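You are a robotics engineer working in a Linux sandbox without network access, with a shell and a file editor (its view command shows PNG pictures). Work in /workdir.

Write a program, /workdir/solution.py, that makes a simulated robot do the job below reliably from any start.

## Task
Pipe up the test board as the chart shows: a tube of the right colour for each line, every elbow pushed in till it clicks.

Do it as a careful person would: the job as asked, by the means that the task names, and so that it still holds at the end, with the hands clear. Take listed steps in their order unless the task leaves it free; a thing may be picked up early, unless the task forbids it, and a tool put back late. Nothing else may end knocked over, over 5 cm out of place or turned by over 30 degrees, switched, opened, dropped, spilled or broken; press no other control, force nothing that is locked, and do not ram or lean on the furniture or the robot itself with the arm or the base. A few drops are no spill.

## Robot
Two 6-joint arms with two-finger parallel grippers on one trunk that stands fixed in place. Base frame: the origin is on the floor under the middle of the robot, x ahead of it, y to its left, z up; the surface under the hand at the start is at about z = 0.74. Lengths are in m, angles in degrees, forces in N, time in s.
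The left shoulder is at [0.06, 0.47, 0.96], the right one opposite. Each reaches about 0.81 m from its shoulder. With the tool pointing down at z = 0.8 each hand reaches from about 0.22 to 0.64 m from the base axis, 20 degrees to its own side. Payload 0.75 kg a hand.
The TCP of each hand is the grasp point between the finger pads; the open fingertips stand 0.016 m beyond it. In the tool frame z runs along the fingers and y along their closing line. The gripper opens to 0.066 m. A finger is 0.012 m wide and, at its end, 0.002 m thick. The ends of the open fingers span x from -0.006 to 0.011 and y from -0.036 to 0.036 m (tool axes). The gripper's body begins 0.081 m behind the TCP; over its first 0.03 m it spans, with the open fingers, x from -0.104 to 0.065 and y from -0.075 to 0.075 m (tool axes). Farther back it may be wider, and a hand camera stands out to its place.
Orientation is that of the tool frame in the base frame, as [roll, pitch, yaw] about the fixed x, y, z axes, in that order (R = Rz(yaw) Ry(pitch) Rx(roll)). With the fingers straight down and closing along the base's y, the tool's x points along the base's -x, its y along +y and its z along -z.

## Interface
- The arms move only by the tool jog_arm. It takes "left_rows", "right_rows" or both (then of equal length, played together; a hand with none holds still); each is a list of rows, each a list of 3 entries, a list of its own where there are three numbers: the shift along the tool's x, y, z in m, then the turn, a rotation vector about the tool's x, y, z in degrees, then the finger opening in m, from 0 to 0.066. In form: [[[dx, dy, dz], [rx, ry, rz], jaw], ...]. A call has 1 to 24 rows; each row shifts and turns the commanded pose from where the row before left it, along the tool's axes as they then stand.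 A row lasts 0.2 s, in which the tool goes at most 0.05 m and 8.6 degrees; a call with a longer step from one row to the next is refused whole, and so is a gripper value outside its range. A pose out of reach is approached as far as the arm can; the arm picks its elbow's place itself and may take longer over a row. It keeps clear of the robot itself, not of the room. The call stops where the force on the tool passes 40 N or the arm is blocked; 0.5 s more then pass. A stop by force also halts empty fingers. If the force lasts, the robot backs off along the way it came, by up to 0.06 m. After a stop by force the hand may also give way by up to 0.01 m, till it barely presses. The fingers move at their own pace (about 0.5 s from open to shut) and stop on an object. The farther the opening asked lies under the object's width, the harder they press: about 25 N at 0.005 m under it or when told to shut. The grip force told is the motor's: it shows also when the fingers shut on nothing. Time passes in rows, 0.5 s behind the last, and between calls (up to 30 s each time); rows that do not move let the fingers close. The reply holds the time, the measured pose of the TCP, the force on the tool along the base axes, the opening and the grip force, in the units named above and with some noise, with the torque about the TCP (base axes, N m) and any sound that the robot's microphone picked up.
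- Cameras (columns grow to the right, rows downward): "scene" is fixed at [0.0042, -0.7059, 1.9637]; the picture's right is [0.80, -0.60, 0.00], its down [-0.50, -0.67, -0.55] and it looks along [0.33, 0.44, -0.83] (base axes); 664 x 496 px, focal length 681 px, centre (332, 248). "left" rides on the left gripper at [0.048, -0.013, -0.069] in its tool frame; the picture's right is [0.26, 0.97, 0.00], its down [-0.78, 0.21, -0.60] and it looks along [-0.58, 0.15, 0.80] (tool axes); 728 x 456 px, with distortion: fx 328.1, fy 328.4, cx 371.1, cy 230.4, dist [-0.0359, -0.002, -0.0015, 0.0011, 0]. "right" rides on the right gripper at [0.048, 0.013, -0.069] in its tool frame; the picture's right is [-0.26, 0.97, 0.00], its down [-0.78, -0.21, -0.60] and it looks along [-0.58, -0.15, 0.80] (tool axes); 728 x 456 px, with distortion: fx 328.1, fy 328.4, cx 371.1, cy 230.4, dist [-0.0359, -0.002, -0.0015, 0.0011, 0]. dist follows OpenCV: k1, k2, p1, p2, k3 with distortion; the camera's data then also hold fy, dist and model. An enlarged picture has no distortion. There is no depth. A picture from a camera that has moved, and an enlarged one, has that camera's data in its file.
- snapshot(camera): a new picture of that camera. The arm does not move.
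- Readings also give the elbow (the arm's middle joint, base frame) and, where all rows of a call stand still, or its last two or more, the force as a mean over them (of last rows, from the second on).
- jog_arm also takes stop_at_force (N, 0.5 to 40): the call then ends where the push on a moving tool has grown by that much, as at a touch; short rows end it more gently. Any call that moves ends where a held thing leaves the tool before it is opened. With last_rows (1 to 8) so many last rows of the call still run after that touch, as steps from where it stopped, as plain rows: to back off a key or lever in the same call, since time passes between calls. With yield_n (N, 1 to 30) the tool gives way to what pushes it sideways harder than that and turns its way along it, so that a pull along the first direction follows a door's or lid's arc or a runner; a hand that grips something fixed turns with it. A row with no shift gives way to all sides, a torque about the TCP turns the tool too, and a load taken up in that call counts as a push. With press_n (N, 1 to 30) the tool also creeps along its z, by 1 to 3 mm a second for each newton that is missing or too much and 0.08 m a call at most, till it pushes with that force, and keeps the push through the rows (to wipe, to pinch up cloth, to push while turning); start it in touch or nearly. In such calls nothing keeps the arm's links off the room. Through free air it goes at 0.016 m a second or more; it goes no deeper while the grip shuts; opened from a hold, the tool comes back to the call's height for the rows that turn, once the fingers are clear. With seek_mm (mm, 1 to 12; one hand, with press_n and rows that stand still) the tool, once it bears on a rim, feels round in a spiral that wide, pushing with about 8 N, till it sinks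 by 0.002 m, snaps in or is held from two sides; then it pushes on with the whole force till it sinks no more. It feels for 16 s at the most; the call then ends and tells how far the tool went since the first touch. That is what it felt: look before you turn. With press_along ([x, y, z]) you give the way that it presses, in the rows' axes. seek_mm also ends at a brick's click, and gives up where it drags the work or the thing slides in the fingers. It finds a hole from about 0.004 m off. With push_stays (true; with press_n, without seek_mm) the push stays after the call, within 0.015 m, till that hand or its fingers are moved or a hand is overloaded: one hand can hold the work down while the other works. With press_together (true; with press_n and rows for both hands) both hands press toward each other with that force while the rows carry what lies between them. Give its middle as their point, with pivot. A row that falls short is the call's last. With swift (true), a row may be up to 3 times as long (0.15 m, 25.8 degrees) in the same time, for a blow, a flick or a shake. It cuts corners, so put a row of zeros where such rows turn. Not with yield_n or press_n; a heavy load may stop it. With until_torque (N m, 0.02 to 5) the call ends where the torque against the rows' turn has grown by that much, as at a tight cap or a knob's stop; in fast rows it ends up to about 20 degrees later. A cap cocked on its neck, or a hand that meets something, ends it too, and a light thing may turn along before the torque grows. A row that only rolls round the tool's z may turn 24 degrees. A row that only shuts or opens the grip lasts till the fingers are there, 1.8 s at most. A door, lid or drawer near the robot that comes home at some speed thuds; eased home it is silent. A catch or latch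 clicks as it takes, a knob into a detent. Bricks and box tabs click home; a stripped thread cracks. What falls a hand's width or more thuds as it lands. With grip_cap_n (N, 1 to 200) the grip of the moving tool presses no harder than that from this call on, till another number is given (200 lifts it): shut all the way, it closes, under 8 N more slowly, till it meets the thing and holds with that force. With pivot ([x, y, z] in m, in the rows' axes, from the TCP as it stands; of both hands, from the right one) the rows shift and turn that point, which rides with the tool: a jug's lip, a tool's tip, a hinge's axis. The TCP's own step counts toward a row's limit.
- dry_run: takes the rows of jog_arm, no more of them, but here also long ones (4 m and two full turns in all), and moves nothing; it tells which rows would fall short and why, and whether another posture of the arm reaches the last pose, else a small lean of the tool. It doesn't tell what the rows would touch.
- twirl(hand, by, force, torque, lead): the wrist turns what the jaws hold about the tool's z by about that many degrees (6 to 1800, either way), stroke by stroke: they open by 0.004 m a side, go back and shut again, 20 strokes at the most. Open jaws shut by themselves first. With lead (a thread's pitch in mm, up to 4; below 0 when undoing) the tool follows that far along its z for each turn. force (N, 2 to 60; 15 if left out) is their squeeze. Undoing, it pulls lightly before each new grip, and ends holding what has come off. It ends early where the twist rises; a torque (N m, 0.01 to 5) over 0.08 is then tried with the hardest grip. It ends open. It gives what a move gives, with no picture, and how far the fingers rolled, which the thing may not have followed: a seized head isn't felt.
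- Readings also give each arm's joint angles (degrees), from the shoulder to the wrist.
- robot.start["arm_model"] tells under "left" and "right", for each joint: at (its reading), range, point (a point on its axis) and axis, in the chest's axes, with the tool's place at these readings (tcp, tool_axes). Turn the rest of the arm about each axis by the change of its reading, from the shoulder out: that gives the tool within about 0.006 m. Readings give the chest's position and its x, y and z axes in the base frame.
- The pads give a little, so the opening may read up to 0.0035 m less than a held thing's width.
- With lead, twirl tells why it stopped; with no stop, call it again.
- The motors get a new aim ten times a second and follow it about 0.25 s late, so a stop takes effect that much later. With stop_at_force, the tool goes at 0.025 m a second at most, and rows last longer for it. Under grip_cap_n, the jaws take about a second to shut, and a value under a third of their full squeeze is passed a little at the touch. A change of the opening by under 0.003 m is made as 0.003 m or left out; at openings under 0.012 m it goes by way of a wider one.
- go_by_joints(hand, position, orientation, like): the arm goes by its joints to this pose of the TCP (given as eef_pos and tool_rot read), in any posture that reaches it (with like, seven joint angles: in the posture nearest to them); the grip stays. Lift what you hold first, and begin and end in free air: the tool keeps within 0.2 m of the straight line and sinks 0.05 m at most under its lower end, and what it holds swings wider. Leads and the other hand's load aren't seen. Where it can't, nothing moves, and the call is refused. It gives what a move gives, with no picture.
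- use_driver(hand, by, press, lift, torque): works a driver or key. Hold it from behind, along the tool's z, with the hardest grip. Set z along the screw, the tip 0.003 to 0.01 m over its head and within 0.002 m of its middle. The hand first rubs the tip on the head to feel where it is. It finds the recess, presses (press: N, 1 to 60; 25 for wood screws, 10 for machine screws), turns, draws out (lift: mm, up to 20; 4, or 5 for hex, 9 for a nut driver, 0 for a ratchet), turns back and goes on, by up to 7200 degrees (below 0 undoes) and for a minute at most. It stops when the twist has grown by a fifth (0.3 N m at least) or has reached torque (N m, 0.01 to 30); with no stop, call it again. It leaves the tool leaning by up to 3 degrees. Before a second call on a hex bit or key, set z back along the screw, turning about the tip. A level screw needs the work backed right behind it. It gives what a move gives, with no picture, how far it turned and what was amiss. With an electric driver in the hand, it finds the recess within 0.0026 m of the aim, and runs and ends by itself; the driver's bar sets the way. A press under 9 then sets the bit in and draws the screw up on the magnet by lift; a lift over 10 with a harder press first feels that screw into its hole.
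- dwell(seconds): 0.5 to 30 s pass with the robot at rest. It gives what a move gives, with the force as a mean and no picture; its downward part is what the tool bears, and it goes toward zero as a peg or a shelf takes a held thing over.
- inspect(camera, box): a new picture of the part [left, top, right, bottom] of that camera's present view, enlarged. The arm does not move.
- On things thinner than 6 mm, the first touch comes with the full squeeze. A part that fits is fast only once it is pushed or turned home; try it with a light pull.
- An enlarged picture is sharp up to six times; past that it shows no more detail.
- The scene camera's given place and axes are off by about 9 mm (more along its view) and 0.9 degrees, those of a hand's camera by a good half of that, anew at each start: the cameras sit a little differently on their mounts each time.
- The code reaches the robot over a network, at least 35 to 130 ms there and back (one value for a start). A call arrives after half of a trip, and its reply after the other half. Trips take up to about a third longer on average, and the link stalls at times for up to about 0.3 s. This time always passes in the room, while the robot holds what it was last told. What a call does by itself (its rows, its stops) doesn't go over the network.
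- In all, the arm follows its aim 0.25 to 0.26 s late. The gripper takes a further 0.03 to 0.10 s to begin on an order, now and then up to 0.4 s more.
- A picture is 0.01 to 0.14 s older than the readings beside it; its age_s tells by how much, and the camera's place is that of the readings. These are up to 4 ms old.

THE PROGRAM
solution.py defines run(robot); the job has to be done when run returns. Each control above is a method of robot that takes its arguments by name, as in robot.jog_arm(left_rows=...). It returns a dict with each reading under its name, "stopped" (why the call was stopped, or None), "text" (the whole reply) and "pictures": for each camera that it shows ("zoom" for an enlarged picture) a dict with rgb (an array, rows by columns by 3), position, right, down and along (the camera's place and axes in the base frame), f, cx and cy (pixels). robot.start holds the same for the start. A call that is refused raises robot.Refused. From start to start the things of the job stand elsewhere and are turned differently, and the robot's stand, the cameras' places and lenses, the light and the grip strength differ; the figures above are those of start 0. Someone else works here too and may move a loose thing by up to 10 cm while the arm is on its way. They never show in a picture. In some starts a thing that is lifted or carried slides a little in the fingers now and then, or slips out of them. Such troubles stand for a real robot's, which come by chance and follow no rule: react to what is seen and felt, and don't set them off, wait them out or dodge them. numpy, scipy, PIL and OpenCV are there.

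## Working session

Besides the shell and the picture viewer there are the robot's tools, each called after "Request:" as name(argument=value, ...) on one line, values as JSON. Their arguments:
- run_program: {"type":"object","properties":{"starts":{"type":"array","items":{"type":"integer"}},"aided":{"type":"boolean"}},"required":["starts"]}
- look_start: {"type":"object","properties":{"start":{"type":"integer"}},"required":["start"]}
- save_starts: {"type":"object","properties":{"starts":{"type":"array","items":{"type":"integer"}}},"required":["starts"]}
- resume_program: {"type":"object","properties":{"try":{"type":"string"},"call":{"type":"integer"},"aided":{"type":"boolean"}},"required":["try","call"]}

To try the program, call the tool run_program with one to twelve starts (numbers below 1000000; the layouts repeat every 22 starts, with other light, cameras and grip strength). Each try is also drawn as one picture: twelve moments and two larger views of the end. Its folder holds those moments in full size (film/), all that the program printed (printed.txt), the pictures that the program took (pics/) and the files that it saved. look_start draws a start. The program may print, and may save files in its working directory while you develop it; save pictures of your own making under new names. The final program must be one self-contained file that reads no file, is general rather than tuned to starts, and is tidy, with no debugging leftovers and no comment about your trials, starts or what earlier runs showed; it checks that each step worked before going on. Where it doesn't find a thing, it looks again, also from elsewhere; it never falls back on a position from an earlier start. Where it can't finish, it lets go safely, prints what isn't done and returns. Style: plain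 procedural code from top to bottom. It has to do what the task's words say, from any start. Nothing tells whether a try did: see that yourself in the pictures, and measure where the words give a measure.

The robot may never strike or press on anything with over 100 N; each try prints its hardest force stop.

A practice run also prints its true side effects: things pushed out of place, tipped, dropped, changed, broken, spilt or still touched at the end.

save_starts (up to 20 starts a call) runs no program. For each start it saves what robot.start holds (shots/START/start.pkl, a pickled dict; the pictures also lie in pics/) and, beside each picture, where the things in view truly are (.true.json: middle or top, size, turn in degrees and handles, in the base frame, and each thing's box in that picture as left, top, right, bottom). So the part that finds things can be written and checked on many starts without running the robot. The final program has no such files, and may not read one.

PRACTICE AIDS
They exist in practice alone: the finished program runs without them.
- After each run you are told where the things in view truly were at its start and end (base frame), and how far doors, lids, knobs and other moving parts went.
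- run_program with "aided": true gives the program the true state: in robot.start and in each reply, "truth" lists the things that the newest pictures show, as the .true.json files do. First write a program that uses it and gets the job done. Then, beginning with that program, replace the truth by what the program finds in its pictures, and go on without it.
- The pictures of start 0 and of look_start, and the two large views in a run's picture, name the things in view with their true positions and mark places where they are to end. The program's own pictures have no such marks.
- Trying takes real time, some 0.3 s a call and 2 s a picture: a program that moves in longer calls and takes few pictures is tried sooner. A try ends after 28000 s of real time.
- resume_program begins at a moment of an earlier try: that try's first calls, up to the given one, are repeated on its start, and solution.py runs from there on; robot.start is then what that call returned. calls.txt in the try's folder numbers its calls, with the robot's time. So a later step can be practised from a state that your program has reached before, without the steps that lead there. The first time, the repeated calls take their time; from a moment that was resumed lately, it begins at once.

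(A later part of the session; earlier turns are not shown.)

View /workdir/tmp/a.png

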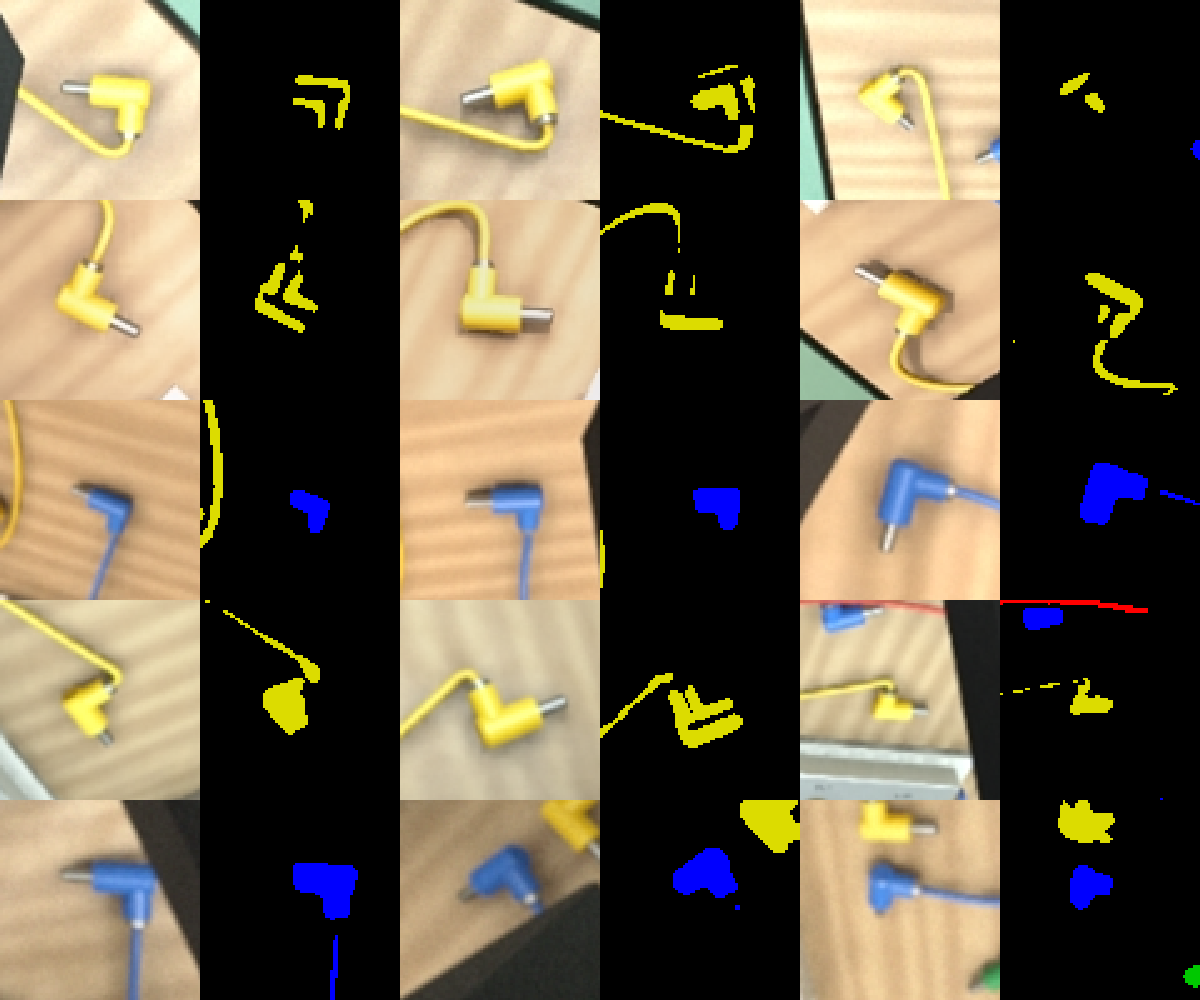

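```bash
cd /workdir && ls -la . src dev && wc -l src/*.py && cat src/a_head.py src/b_move.py
```

```text
.:
total 44
drwxr-xr-x  9 agent agent 4096 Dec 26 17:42 .
drwxr-xr-x 22 root  root  4096 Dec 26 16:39 ..
drwxr-xr-x  3 agent agent 4096 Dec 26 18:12 dev
drwxr-xr-x  2 agent agent 4096 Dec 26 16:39 pics
drwxr-xr-x 41 agent agent 4096 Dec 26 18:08 runs
-rw-r--r--  1 agent agent  750 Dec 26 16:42 sheet.py
drwxr-xr-x 22 agent agent 4096 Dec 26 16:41 shots
-rw-r--r--  1 agent agent  547 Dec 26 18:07 solution.py
drwxr-xr-x  2 agent agent 4096 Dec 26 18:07 src
drwxr-xr-x  3 agent agent 4096 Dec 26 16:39 start0
drwxr-xr-x  3 agent agent 4096 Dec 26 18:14 tmp

dev:
total 832
drwxr-xr-x 3 agent agent   4096 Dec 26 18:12 .
drwxr-xr-x 9 agent agent   4096 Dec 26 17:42 ..
-rw-r--r-- 1 agent agent    489 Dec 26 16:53 P.pkl
drwxr-xr-x 2 agent agent   4096 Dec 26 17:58 __pycache__
-rw-r--r-- 1 agent agent   1303 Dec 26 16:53 armfit.py
-rw-r--r-- 1 agent agent   1247 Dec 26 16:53 armfit2.py
-rw-r--r-- 1 agent agent    949 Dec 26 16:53 ba.py
-rw-r--r-- 1 agent agent    581 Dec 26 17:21 draw.py
-rw-r--r-- 1 agent agent   2265 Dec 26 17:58 harness.py
-rw-r--r-- 1 agent agent   3245 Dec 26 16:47 kin.py
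-rwxr-xr-x 1 agent agent    224 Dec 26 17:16 last.sh
-rwxr-xr-x 1 agent agent    242 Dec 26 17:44 notes.sh
-rw-r--r-- 1 agent agent 334733 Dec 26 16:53 obs.pkl
-rw-r--r-- 1 agent agent 438871 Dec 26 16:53 obs2.pkl
-rw-r--r-- 1 agent agent   1098 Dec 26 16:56 plot.py
-rw-r--r-- 1 agent agent   3905 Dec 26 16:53 ports.py
-rwxr-xr-x 1 agent agent    182 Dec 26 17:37 py
-rw-r--r-- 1 agent agent   1130 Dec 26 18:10 top.py
-rw-r--r-- 1 agent agent    883 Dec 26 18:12 tr.py
-rw-r--r-- 1 agent agent    933 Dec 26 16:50 vis.py

src:
total 84
drwxr-xr-x 2 agent agent  4096 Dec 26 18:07 .
drwxr-xr-x 9 agent agent  4096 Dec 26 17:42 ..
-rw-r--r-- 1 agent agent  5207 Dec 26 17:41 a_head.py
-rw-r--r-- 1 agent agent  5520 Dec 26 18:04 b_move.py
-rw-r--r-- 1 agent agent  7270 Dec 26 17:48 b_room.py
-rw-r--r-- 1 agent agent  3420 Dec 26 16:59 c_camera.py
-rw-r--r-- 1 agent agent  7891 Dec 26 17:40 d_board.py
-rw-r--r-- 1 agent agent  7461 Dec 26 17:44 e_elbow.py
-rw-r--r-- 1 agent agent  6919 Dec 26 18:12 f_table.py
-rw-r--r-- 1 agent agent 12503 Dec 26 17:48 g_take.py
-rw-r--r-- 1 agent agent   480 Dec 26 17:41 y_note.py
-rw-r--r-- 1 agent agent  1062 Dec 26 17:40 z_main.py
  145 src/a_head.py
  135 src/b_move.py
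  147 src/b_room.py
   78 src/c_camera.py
  151 src/d_board.py
  141 src/e_elbow.py
  130 src/f_table.py
  255 src/g_take.py
   12 src/y_note.py
   28 src/z_main.py
 1222 total
import time
from types import SimpleNamespace as Record

import cv2
import numpy as np
from scipy import ndimage
from scipy.spatial.transform import Rotation

cv2.setNumThreads(1)
DEG = np.pi / 180
HANDS = ("left", "right")
OTHER = {"left": "right", "right": "left"}
UP = np.array([0.0, 0.0, 1.0])
world = Record()  # all that the program knows; filled by begin()


class Setback(Exception):
    """A step did not work out; the caller makes things safe and tries again."""


# ---------------------------------------------------------------- geometry

def unit(v):
    return v / np.maximum(np.linalg.norm(v, axis=-1, keepdims=True), 1e-12)


def length(v):
    return np.linalg.norm(v, axis=-1)


def turn(axis, angle):
    """Rotation matrices about the x, y or z axis (0, 1, 2)."""
    angle = np.asarray(angle, float)
    i, j = (axis + 1) % 3, (axis + 2) % 3
    rot = np.zeros(angle.shape + (3, 3))
    rot[..., axis, axis] = 1
    rot[..., i, i] = rot[..., j, j] = np.cos(angle)
    rot[..., j, i] = np.sin(angle)
    rot[..., i, j] = -rot[..., j, i]
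    return rot


def frame(rot=np.eye(3), origin=(0, 0, 0)):
    rot, origin = np.asarray(rot, float), np.asarray(origin, float)
    pose = np.zeros(np.broadcast_shapes(rot.shape[:-2], origin.shape[:-1]) + (4, 4))
    pose[..., :3, :3], pose[..., :3, 3], pose[..., 3, 3] = rot, origin, 1
    return pose


def inverse(pose):
    rot = np.swapaxes(pose[..., :3, :3], -1, -2)
    return frame(rot, -(rot @ pose[..., :3, 3:])[..., 0])


def place(pose, points):
    """Points given in the frame(s) `pose`, in the outer frame."""
    points = np.asarray(points, float)
    if points.ndim == 1:
        return pose[..., :3, :3] @ points + pose[..., :3, 3]
    return points @ np.swapaxes(pose[..., :3, :3], -1, -2) + pose[..., None, :3, 3]


def shifted(pose, shift):
    return frame(pose[..., :3, :3], pose[..., :3, 3] + shift)


def nudge(v):
    """The frame(s) of a rotation vector v[:3] and a shift v[3:]."""
    return frame(Rotation.from_rotvec(v[..., :3]).as_matrix(), v[..., 3:6])


def rotvec(rot):
    return Rotation.from_matrix(rot).as_rotvec()


def misfit(a, b):
    """Distance and angle between two poses."""
    return length(a[:3, 3] - b[:3, 3]), length(rotvec(a[:3, :3].T @ b[:3, :3]))


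def angle_between(a, b):
    return np.arccos(np.clip(np.sum(unit(a) * unit(b), axis=-1), -1, 1))


# ---------------------------------------------------------------- arm kinematics

SIDE = {"left": -1, "right": 1}
UPPER_ARM = np.array([0.05955, 0.0, 0.3])
FOREARM, WRIST_TO_TCP = 0.3, 0.1997
JOINT_LOW = np.array([-170, -100, 20, -168, 14, -170]) * DEG
JOINT_HIGH = np.array([170, 66, 170, 168, 121, 170]) * DEG


def arm_chain(hand, q):
    """The arm's middle joint, its wrist and the tool's pose at joint angles q."""
    side = SIDE[hand]
    base = turn(2, side * q[..., 0])
    fore = base @ turn(1, q[..., 1] + q[..., 2])
    rot = fore @ turn(2, side * q[..., 3]) @ turn(1, q[..., 4]) @ turn(2, side * q[..., 5])
    middle = world.shoulder[hand] + base @ turn(1, q[..., 1]) @ UPPER_ARM
    wrist = middle + FOREARM * fore[..., 2]
    return middle, wrist, frame(rot, wrist + WRIST_TO_TCP * rot[..., 2])


def forward(hand, q):
    return arm_chain(hand, q)[2]


def solve_joints(hand, pose):
    """Joint angles for the tool pose(s), and the margin to the nearest joint limit."""
    side, upper = SIDE[hand], length(UPPER_ARM)
    kink = np.arctan2(UPPER_ARM[0], UPPER_ARM[2])
    wrist = pose[..., :3, 3] - WRIST_TO_TCP * pose[..., :3, 2] - world.shoulder[hand]
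    cosine = (length(wrist) ** 2 - upper ** 2 - FOREARM ** 2) / (2 * upper * FOREARM)
    bend = np.arccos(np.clip(cosine, -1, 1))
    swing = np.arctan2(wrist[..., 1], wrist[..., 0])
    lean = (np.arctan2(length(wrist[..., :2]), wrist[..., 2])
            - np.arctan2(FOREARM * np.sin(bend), upper + FOREARM * np.cos(bend)))
    rest = np.swapaxes(turn(2, swing) @ turn(1, lean + bend), -1, -2) @ pose[..., :3, :3]
    q = np.stack([side * swing, lean - kink, bend + kink,
                  side * np.arctan2(rest[..., 1, 2], rest[..., 0, 2]),
                  np.arccos(np.clip(rest[..., 2, 2], -1, 1)),
                  side * np.arctan2(rest[..., 2, 1], -rest[..., 2, 0])], axis=-1)
    return q, np.where(cosine > 1, -1.0, joint_margin(hand, q))


def joint_margin(hand, q):
    read = q - world.offset[hand]
    return np.minimum(read - JOINT_LOW, JOINT_HIGH - read).min(axis=-1)


def joints_for_reading(hand, near, pose):
    """The joint readings near `near` that go with the finer reading of the tool's pose."""
    poses = forward(hand, near + np.vstack([np.zeros(6), 1e-5 * np.eye(6)]))
    poses = np.concatenate([poses, pose[None]])
    gaps = np.hstack([(poses[1:, :3, 3] - poses[0, :3, 3]) / 1e-4,
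                      rotvec(poses[1:, :3, :3] @ poses[0, :3, :3].T) / (0.04 * DEG)])
    slope = gaps[:6].T / 1e-5
    return near + np.linalg.solve(slope.T @ slope + np.eye(6) / (0.1 * DEG) ** 2, slope.T @ gaps[6])


def tool_pose(point, tilt, heading, roll):
    """The tool at `point`, tilted from straight down toward `heading`, rolled about itself."""
    return frame(turn(2, heading) @ turn(1, np.pi - np.asarray(tilt)) @ turn(2, roll), point)


# ---------------------------------------------------------------- moving

JAW_OPEN = 0.066
STICTION = np.array([0.15, 0.85, 0.35, 0.15, 0.15, 0.2]) * DEG  # half of each joint's dead band


def read_pose(reply, hand):
    rot = Rotation.from_euler("xyz", reply[hand + "_tool_rot"], degrees=True).as_matrix()
    return frame(rot, reply[hand + "_eef_pos"])


def take_readings(reply):
    world.reply = reply
    for hand in HANDS:
        near = np.delete(reply[hand + "_joint angles"], 2) * DEG
        world.read[hand] = joints_for_reading(hand, near, read_pose(reply, hand))
    return reply


def joints(hand):
    return world.read[hand] + world.offset[hand]


def tool(hand):
    """Where the tool truly is."""
    return forward(hand, joints(hand))


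def opening(hand):
    return world.reply[hand + "_opening"]


def sag(hand, q):
    """How far a joint's command has to lead for the arm's weight alone."""
    reach = length(forward(hand, q)[..., :2, 3] - world.shoulder[hand][:2])
    lead = np.zeros(np.shape(q))
    lead[..., 1] = -(1.6 * reach - 0.3) * DEG
    return lead


def rows_between(poses, jaw):
    steps = inverse(poses[:-1]) @ poses[1:]
    return [[step[:3, 3].tolist(), (rotvec(step[:3, :3]) / DEG).tolist(), jaw] for step in steps]


def spread(hand, path, stride):
    """Commanded poses along a path of joint angles, eased and spaced for rows of `stride`."""
    fine = np.linspace(0, len(path) - 1, 24 * len(path))
    dense = np.stack([np.interp(fine, np.arange(len(path)), column) for column in path.T], axis=1)
    poses = forward(hand, dense)
    steps = inverse(poses[:-1]) @ poses[1:]
    cost = np.maximum.reduce([length(steps[:, :3, 3]) / stride,
                              length(rotvec(steps[:, :3, :3])) / (7.5 * DEG),
                              np.abs(np.diff(dense, axis=0)).max(axis=1) / (12 * DEG)])
    return dense, np.concatenate([[0], np.cumsum(cost + 1e-9)])


def send(paths, stride=0.04, rest=0, **options):
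    """Play paths of commanded joint angles, one for each hand that is to move."""
    spreads = {hand: spread(hand, np.vstack([world.command[hand], path]), stride)
               for hand, path in paths.items()}
    count = int(max(cost[-1] for _, cost in spreads.values()) * 1.05) + 1
    speed = np.concatenate([[0.5], np.ones(count - 1), [0.5]]) if count > 1 else np.ones(1)
    share = np.concatenate([[0], np.cumsum(speed) / speed.sum(), np.ones(rest)])
    plans = {hand: np.stack([np.interp(share * cost[-1], cost, column) for column in dense.T], axis=1)
             for hand, (dense, cost) in spreads.items()}
    for first in range(0, len(share) - 1, 24):
        parts = {hand: plan[first:first + 25] for hand, plan in plans.items()}
        rows = {hand + "_rows": rows_between(forward(hand, part), world.jaw[hand])
                for hand, part in parts.items()}
        reply = take_readings(world.robot.jog_arm(**rows, **options))
        for hand, part in parts.items():
            world.command[hand] = world.read[hand] if reply["stopped"] else part[-1]
        if reply["stopped"]:
            break
    return reply


def commands_for(hand, path):
    """Commands that bring the joints along `path` in spite of their weight and friction."""
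    path = np.vstack([joints(hand), path])
    lead = world.command[hand] - world.read[hand] - sag(hand, path[0])
    commands = []
    for before, after in zip(path[:-1], path[1:]):
        step = after - before
        wanted = np.sign(step) * np.where(np.abs(step) > 2 * DEG, STICTION,
                                          np.maximum(np.sign(step) * lead, 0.8 * STICTION))
        lead = lead + np.minimum(np.abs(step) / (0.1 * DEG), 1) * (wanted - lead)
        commands.append(after - world.offset[hand] + sag(hand, after) + lead)
    return np.array(commands)


def follow(paths, **options):
    """Move along paths of true joint angles."""
    reply = send({hand: commands_for(hand, path) for hand, path in paths.items()}, **options)
    if reply["stopped"]:
        raise Setback("the arm was stopped: " + reply["stopped"])


def straight(hand, target, start=None):
    """Joint angles along the straight way to a tool pose, or None where it cannot be gone."""
    start = tool(hand) if start is None else start
    distance, angle = misfit(start, target)
    share = np.linspace(0, 1, int(max(distance / 0.02, angle / (8 * DEG))) + 2)[:, None]
    rot = Rotation.from_rotvec(share * rotvec(start[:3, :3].T @ target[:3, :3])).as_matrix()
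    poses = frame(start[:3, :3] @ rot, start[:3, 3] + share * (target[:3, 3] - start[:3, 3]))
    q, margin = solve_joints(hand, poses)
    if margin[1:].min() < min(margin[0], 0) - 3 * DEG or np.abs(np.diff(q, axis=0)).max() > 45 * DEG:
        return None
    return q[1:]


def glide(hand, target, **options):
    path = straight(hand, target)
    if path is None:
        raise Setback("a pose is out of reach")
    follow({hand: path}, **options)


def settle(hand, target, tolerance=0.0008, tries=5):
    """Bring the fingertips to a pose in free air, correcting by the readings."""
    for _ in range(tries):
        distance, angle = misfit(tool(hand), target)
        if distance < tolerance and angle < 1.5 * DEG:
            break
        glide(hand, target, stride=0.015)
    return misfit(tool(hand), target)[0]


def set_jaw(hand, width, **options):
    world.jaw[hand] = float(width)
    rows = [[[0, 0, 0], [0, 0, 0], float(width)]] * 2
    return take_readings(world.robot.jog_arm(**{hand + "_rows": rows}, **options))
```

```bash
cd /workdir && cat src/b_room.py src/c_camera.py
```

```text
# ---------------------------------------------------------------- keeping clear

TABLE_Z, PORT_HEIGHT = 0.74, 0.033
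TIP = 0.016  # from the tool's point to the fingertips


def hand_balls(hand, jaw):
    """Balls (x, y, z, radius) in the tool's frame that fill the gripper; the fingers come first."""
    balls = []
    for z in (14.6, 11, 6, 0, -8, -18, -31, -46, -64):
        half, radius = min(6 + 0.3 * (16 - z), 25), min(1 + 0.22 * (16 - z), 15)
        balls += [(x, side * (jaw * 500 + radius), z, radius) for side in (-1, 1)
                  for x in np.linspace(radius - half, half - radius, int(0.7 * half / radius) + 1 + (z < 0))]
    balls += [(x, y, -95, 19) for x in (-6, 14) for y in (-61, -30, 0, 30, 61)]
    balls += [(53, 13 * SIDE[hand], -79, 16), (-87, -8, -116, 30), (-87, 8, -116, 30), (-48, 0, -122, 22),
              (0, 0, -125, 30), (0, 0, -160, 40), (0, 0, -200, 40)]
    return np.array(balls) / 1000


def arm_balls(hand, q, jaw=None):
    """Middles and radii of the balls that fill a hand and its forearm."""
    middle, wrist, pose = arm_chain(hand, q)
    balls = hand_balls(hand, world.jaw[hand] if jaw is None else jaw)
    forearm = wrist[..., None, :] + np.linspace(0.15, 1, 6)[:, None] * (middle - wrist)[..., None, :]
    return np.concatenate([place(pose, balls[:, :3]), forearm], axis=-2), np.append(balls[:, 3], [0.04] * 6)


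def ball_gaps(first, second):
    """The least gap between two sets of balls."""
    a, b = np.float32(first[0] - [0.45, 0, 0.9]), np.float32(second[0] - [0.45, 0, 0.9])
    squares = (a * a).sum(-1)[..., None] + (b * b).sum(-1)[..., None, :] - 2 * a @ np.swapaxes(b, -1, -2)
    return (np.sqrt(np.maximum(squares, 0)) - np.float32(first[1][:, None] + second[1])).min(axis=(-2, -1))


def box_distance(points, low, high):
    return length(np.maximum(np.maximum(np.asarray(low) - points, points - high), 0))


def room_distance(points):
    """How far points are from the table and from all that stands on it."""
    local = place(inverse(world.board), points.reshape(-1, 3)).reshape(points.shape)
    behind = (points[..., 0] - 0.66 - 0.35 * (points[..., 2] - TABLE_Z))
    return np.minimum.reduce([points[..., 2] - TABLE_Z, box_distance(local, (-0.145, -0.105, -1), (0.145, 0.105, 0)),
                              np.maximum(-behind, points[..., 2] - 1.03)])


def room_gaps(balls):
    return (room_distance(balls[0]) - balls[1]).min(axis=-1)


def gaps_at(postures, jaws={}):
    """The least gap of the arms to the room and to one another; an arm not named stays as it is."""
    balls = {hand: arm_balls(hand, postures.get(hand, joints(hand)), jaws.get(hand)) for hand in HANDS}
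    gaps = ball_gaps(balls["left"], balls["right"])
    for hand in postures:
        gaps = np.minimum(gaps, room_gaps(balls[hand]))
    return gaps


def reach_with_wrist(hand, points, wrists):
    """Joint angles that bring the tool to points with the wrist's three angles given."""
    upper, kink = length(UPPER_ARM), np.arctan2(UPPER_ARM[0], UPPER_ARM[2])
    fore = FOREARM * UP + WRIST_TO_TCP * (turn(2, SIDE[hand] * wrists[..., 0]) @ turn(1, wrists[..., 1]))[..., 2]
    span, crook = length(fore[..., ::2]), np.arctan2(fore[..., 0], fore[..., 2])
    x, y, z = np.moveaxis(points - world.shoulder[hand], -1, 0)
    out = np.sqrt(np.maximum(x * x + y * y - fore[..., 1] ** 2, 1e-6))
    bend = np.arccos(np.clip((out * out + z * z - upper ** 2 - span ** 2) / (2 * upper * span), -1, 1))
    lean = np.arctan2(out, z) - np.arctan2(span * np.sin(bend), upper + span * np.cos(bend))
    swing = np.arctan2(y, x) - np.arctan2(fore[..., 1], out)
    return np.concatenate([np.stack([SIDE[hand] * swing, lean - kink, bend + kink - crook], axis=-1), wrists], axis=-1)


def leg(starts, ends):
    """Paths on which the tools go straight while the wrists turn evenly."""
    spans = {hand: [np.append(forward(hand, q)[:3, 3], q[3:]) for q in (starts[hand], ends[hand])] for hand in ends}
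    count = max(length(b[:3] - a[:3]) / 0.015 + np.abs(b[3:] - a[3:]).max() / (7 * DEG) for a, b in spans.values())
    lines = {hand: np.linspace(a, b, int(count) + 2) for hand, (a, b) in spans.items()}
    return {hand: reach_with_wrist(hand, line[:, :3], line[:, 3:]) for hand, line in lines.items()}


def plan_route(goals, room=0.015):
    """Paths to goal postures that keep clear of everything, by way of a third posture if need be."""
    starts = {hand: joints(hand) for hand in goals}

    def slack(paths):
        margin = np.min([joint_margin(hand, path) for hand, path in paths.items()], axis=0)
        return np.array([gaps_at(paths) - room, load_slack(paths), 0.1 * margin])

    first, last = (slack({hand: q[None] for hand, q in postures.items()}) for postures in (starts, goals))

    def is_free(paths, low_start, low_end):
        values = slack(paths)
        steps = np.arange(values.shape[1])
        least = np.minimum(np.minimum(low_start + 0.002 * steps, low_end + 0.002 * steps[::-1]) - 0.002, 0)
        return np.all(values >= least)

    paths = leg(starts, goals)
    if is_free(paths, first, last):
        return paths
    for attempt in range(300):
        stray, share = min(0.2 + attempt / 80, 1.5), world.dice.choice([0, 1, world.dice.uniform(), world.dice.uniform()])
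        together = world.dice.normal([0, 0, 0.05], 0.07, 3)
        via = {}
        for hand, path in paths.items():
            q = path[int(share * (len(path) - 1))]
            via[hand] = reach_with_wrist(hand, forward(hand, q)[:3, 3] + stray * (together + world.dice.normal(0, 0.04, 3)),
                                         q[3:] + stray * world.dice.normal(0, 0.5, 3))
        if slack({hand: q[None] for hand, q in via.items()}).min() > 0:
            there, on = leg(starts, via), leg(via, goals)
            if is_free(there, first, 0) and is_free(on, 0, last):
                return {hand: np.vstack([there[hand], on[hand][1:]]) for hand in goals}
    return None


def load_slack(postures):
    """How far the tube in the hands is from being pulled taut, dragged or swept by the other arm."""
    points = {hand: forward(hand, postures.get(hand, joints(hand)))[..., :3, 3] for hand in HANDS}
    slack = np.ones(np.shape(next(iter(postures.values())))[:-1])
    holders = [hand for hand in HANDS if world.grip[hand]]
    if len(holders) == 2:
        return slack * (SPAN - length(points["left"] - points["right"]))
    if holders and world.anchor is not None:
        return slack * (SPAN - length(points[holders[0]] - world.anchor))
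    if holders:
        hanging = points[holders[0]][..., None, :] + world.hanging[1:], np.full(len(world.hanging) - 1, 0.015)
        free = OTHER[holders[0]]
        slack = slack * np.minimum(room_gaps(hanging), ball_gaps(hanging, arm_balls(free, postures.get(free, joints(free)))))
    return slack


SPAN = 0.19


def go(goals, **options):
    """Move the arms to goal postures; False if no way was found."""
    paths = plan_route(goals)
    if paths:
        follow({hand: path[1:] for hand, path in paths.items()}, **options)
    return bool(paths)


def travel(hand, target, **options):
    q, margin = solve_joints(hand, target)
    if margin < -2 * DEG or not go({hand: q}, **options):
        raise Setback(f"the {hand} arm finds no free way")

# ---------------------------------------------------------------- pictures

def nominal_mount(hand):
    side = SIDE[hand]
    right = unit(np.array([-0.2558 * side, 0.9667, 0.0]))
    along = unit(np.array([-0.5769, -0.1527 * side, 0.8024]))
    return frame(np.column_stack([right, np.cross(along, right), along]),
                 [0.0478, 0.01265 * side, -0.06935])


def given_pose(picture):
    u, _, v = np.linalg.svd(np.column_stack([picture["right"], picture["down"], picture["along"]]))
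    return frame(u @ v, picture["position"])


def camera_at(hand, q):
    return forward(hand, q) @ world.mount[hand]


def make_view(hand, picture):
    given = shifted(given_pose(picture), -world.camera_bias[hand])
    world.read[hand] = joints_for_reading(hand, world.read[hand], given @ inverse(nominal_mount(hand)))
    return Record(hand=hand, rgb=picture["rgb"], read=world.read[hand], pose=camera_at(hand, joints(hand)),
                  focal=np.array([picture["f"], picture.get("fy", picture["f"])]),
                  centre=np.array([picture["cx"], picture["cy"]]), dist=picture.get("dist"))


def project(view, points, pose=None):
    """Pixels of points in a view; `pose` puts the camera elsewhere."""
    local = place(inverse(view.pose if pose is None else pose), points)
    xy = local[..., :2] / np.maximum(local[..., 2:], 1e-3)
    if view.dist is not None:
        k1, k2, p1, p2, k3 = view.dist
        x, y = xy[..., 0], xy[..., 1]
        r = np.minimum(x * x + y * y, 3)
        gain = 1 + r * (k1 + r * (k2 + r * k3))
        xy = np.stack([x * gain + 2 * p1 * x * y + p2 * (r + 2 * x * x),
                       y * gain + p1 * (r + 2 * y * y) + 2 * p2 * x * y], axis=-1)
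    return xy * view.focal + view.centre


def rays(view, pixels):
    xy = (np.asarray(pixels, float).reshape(-1, 2) - view.centre) / view.focal
    if view.dist is not None and len(xy):
        xy = cv2.undistortPoints(xy[:, None], np.eye(3), np.asarray(view.dist, float))[:, 0]
    return unit(np.column_stack([xy, np.ones(len(xy))]) @ view.pose[:3, :3].T)


def in_picture(view, pixels, border=0):
    size = np.array(view.rgb.shape[1::-1])
    return np.all((pixels >= border) & (pixels <= size - 1 - border), axis=-1)


def snapshot(hand):
    return make_view(hand, world.robot.snapshot(camera=hand)["pictures"][hand])


def close_up(hand, point, radius):
    """An enlarged picture of what lies within `radius` of a point; None if it is out of view."""
    lens, camera = world.lens[hand], camera_at(hand, joints(hand))
    depth = place(inverse(camera), point)[2]
    size = np.array(lens.rgb.shape[1::-1])
    middle = project(lens, point, camera)
    if depth < 0.02 or not in_picture(lens, middle, 2):
        return None
    half = size * np.clip(radius * lens.focal[0] / depth / size[1], 1 / 12, 1 / 2)
    middle = np.clip(middle, half, size - half)
    box = np.concatenate([middle - half, middle + half]).round().astype(int).tolist()
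    return make_view(hand, world.robot.inspect(camera=hand, box=box)["pictures"]["zoom"])


def flatten(view, plane, xs, ys, image=None):
    """The picture as it lies on the x-y plane of the frame `plane`."""
    grid = np.stack([*np.meshgrid(xs, ys), np.zeros((len(ys), len(xs)))], axis=-1)
    pixels = project(view, place(plane, grid)).astype(np.float32)
    return cv2.remap(view.rgb if image is None else image, pixels[..., 0], pixels[..., 1], cv2.INTER_LINEAR)
```

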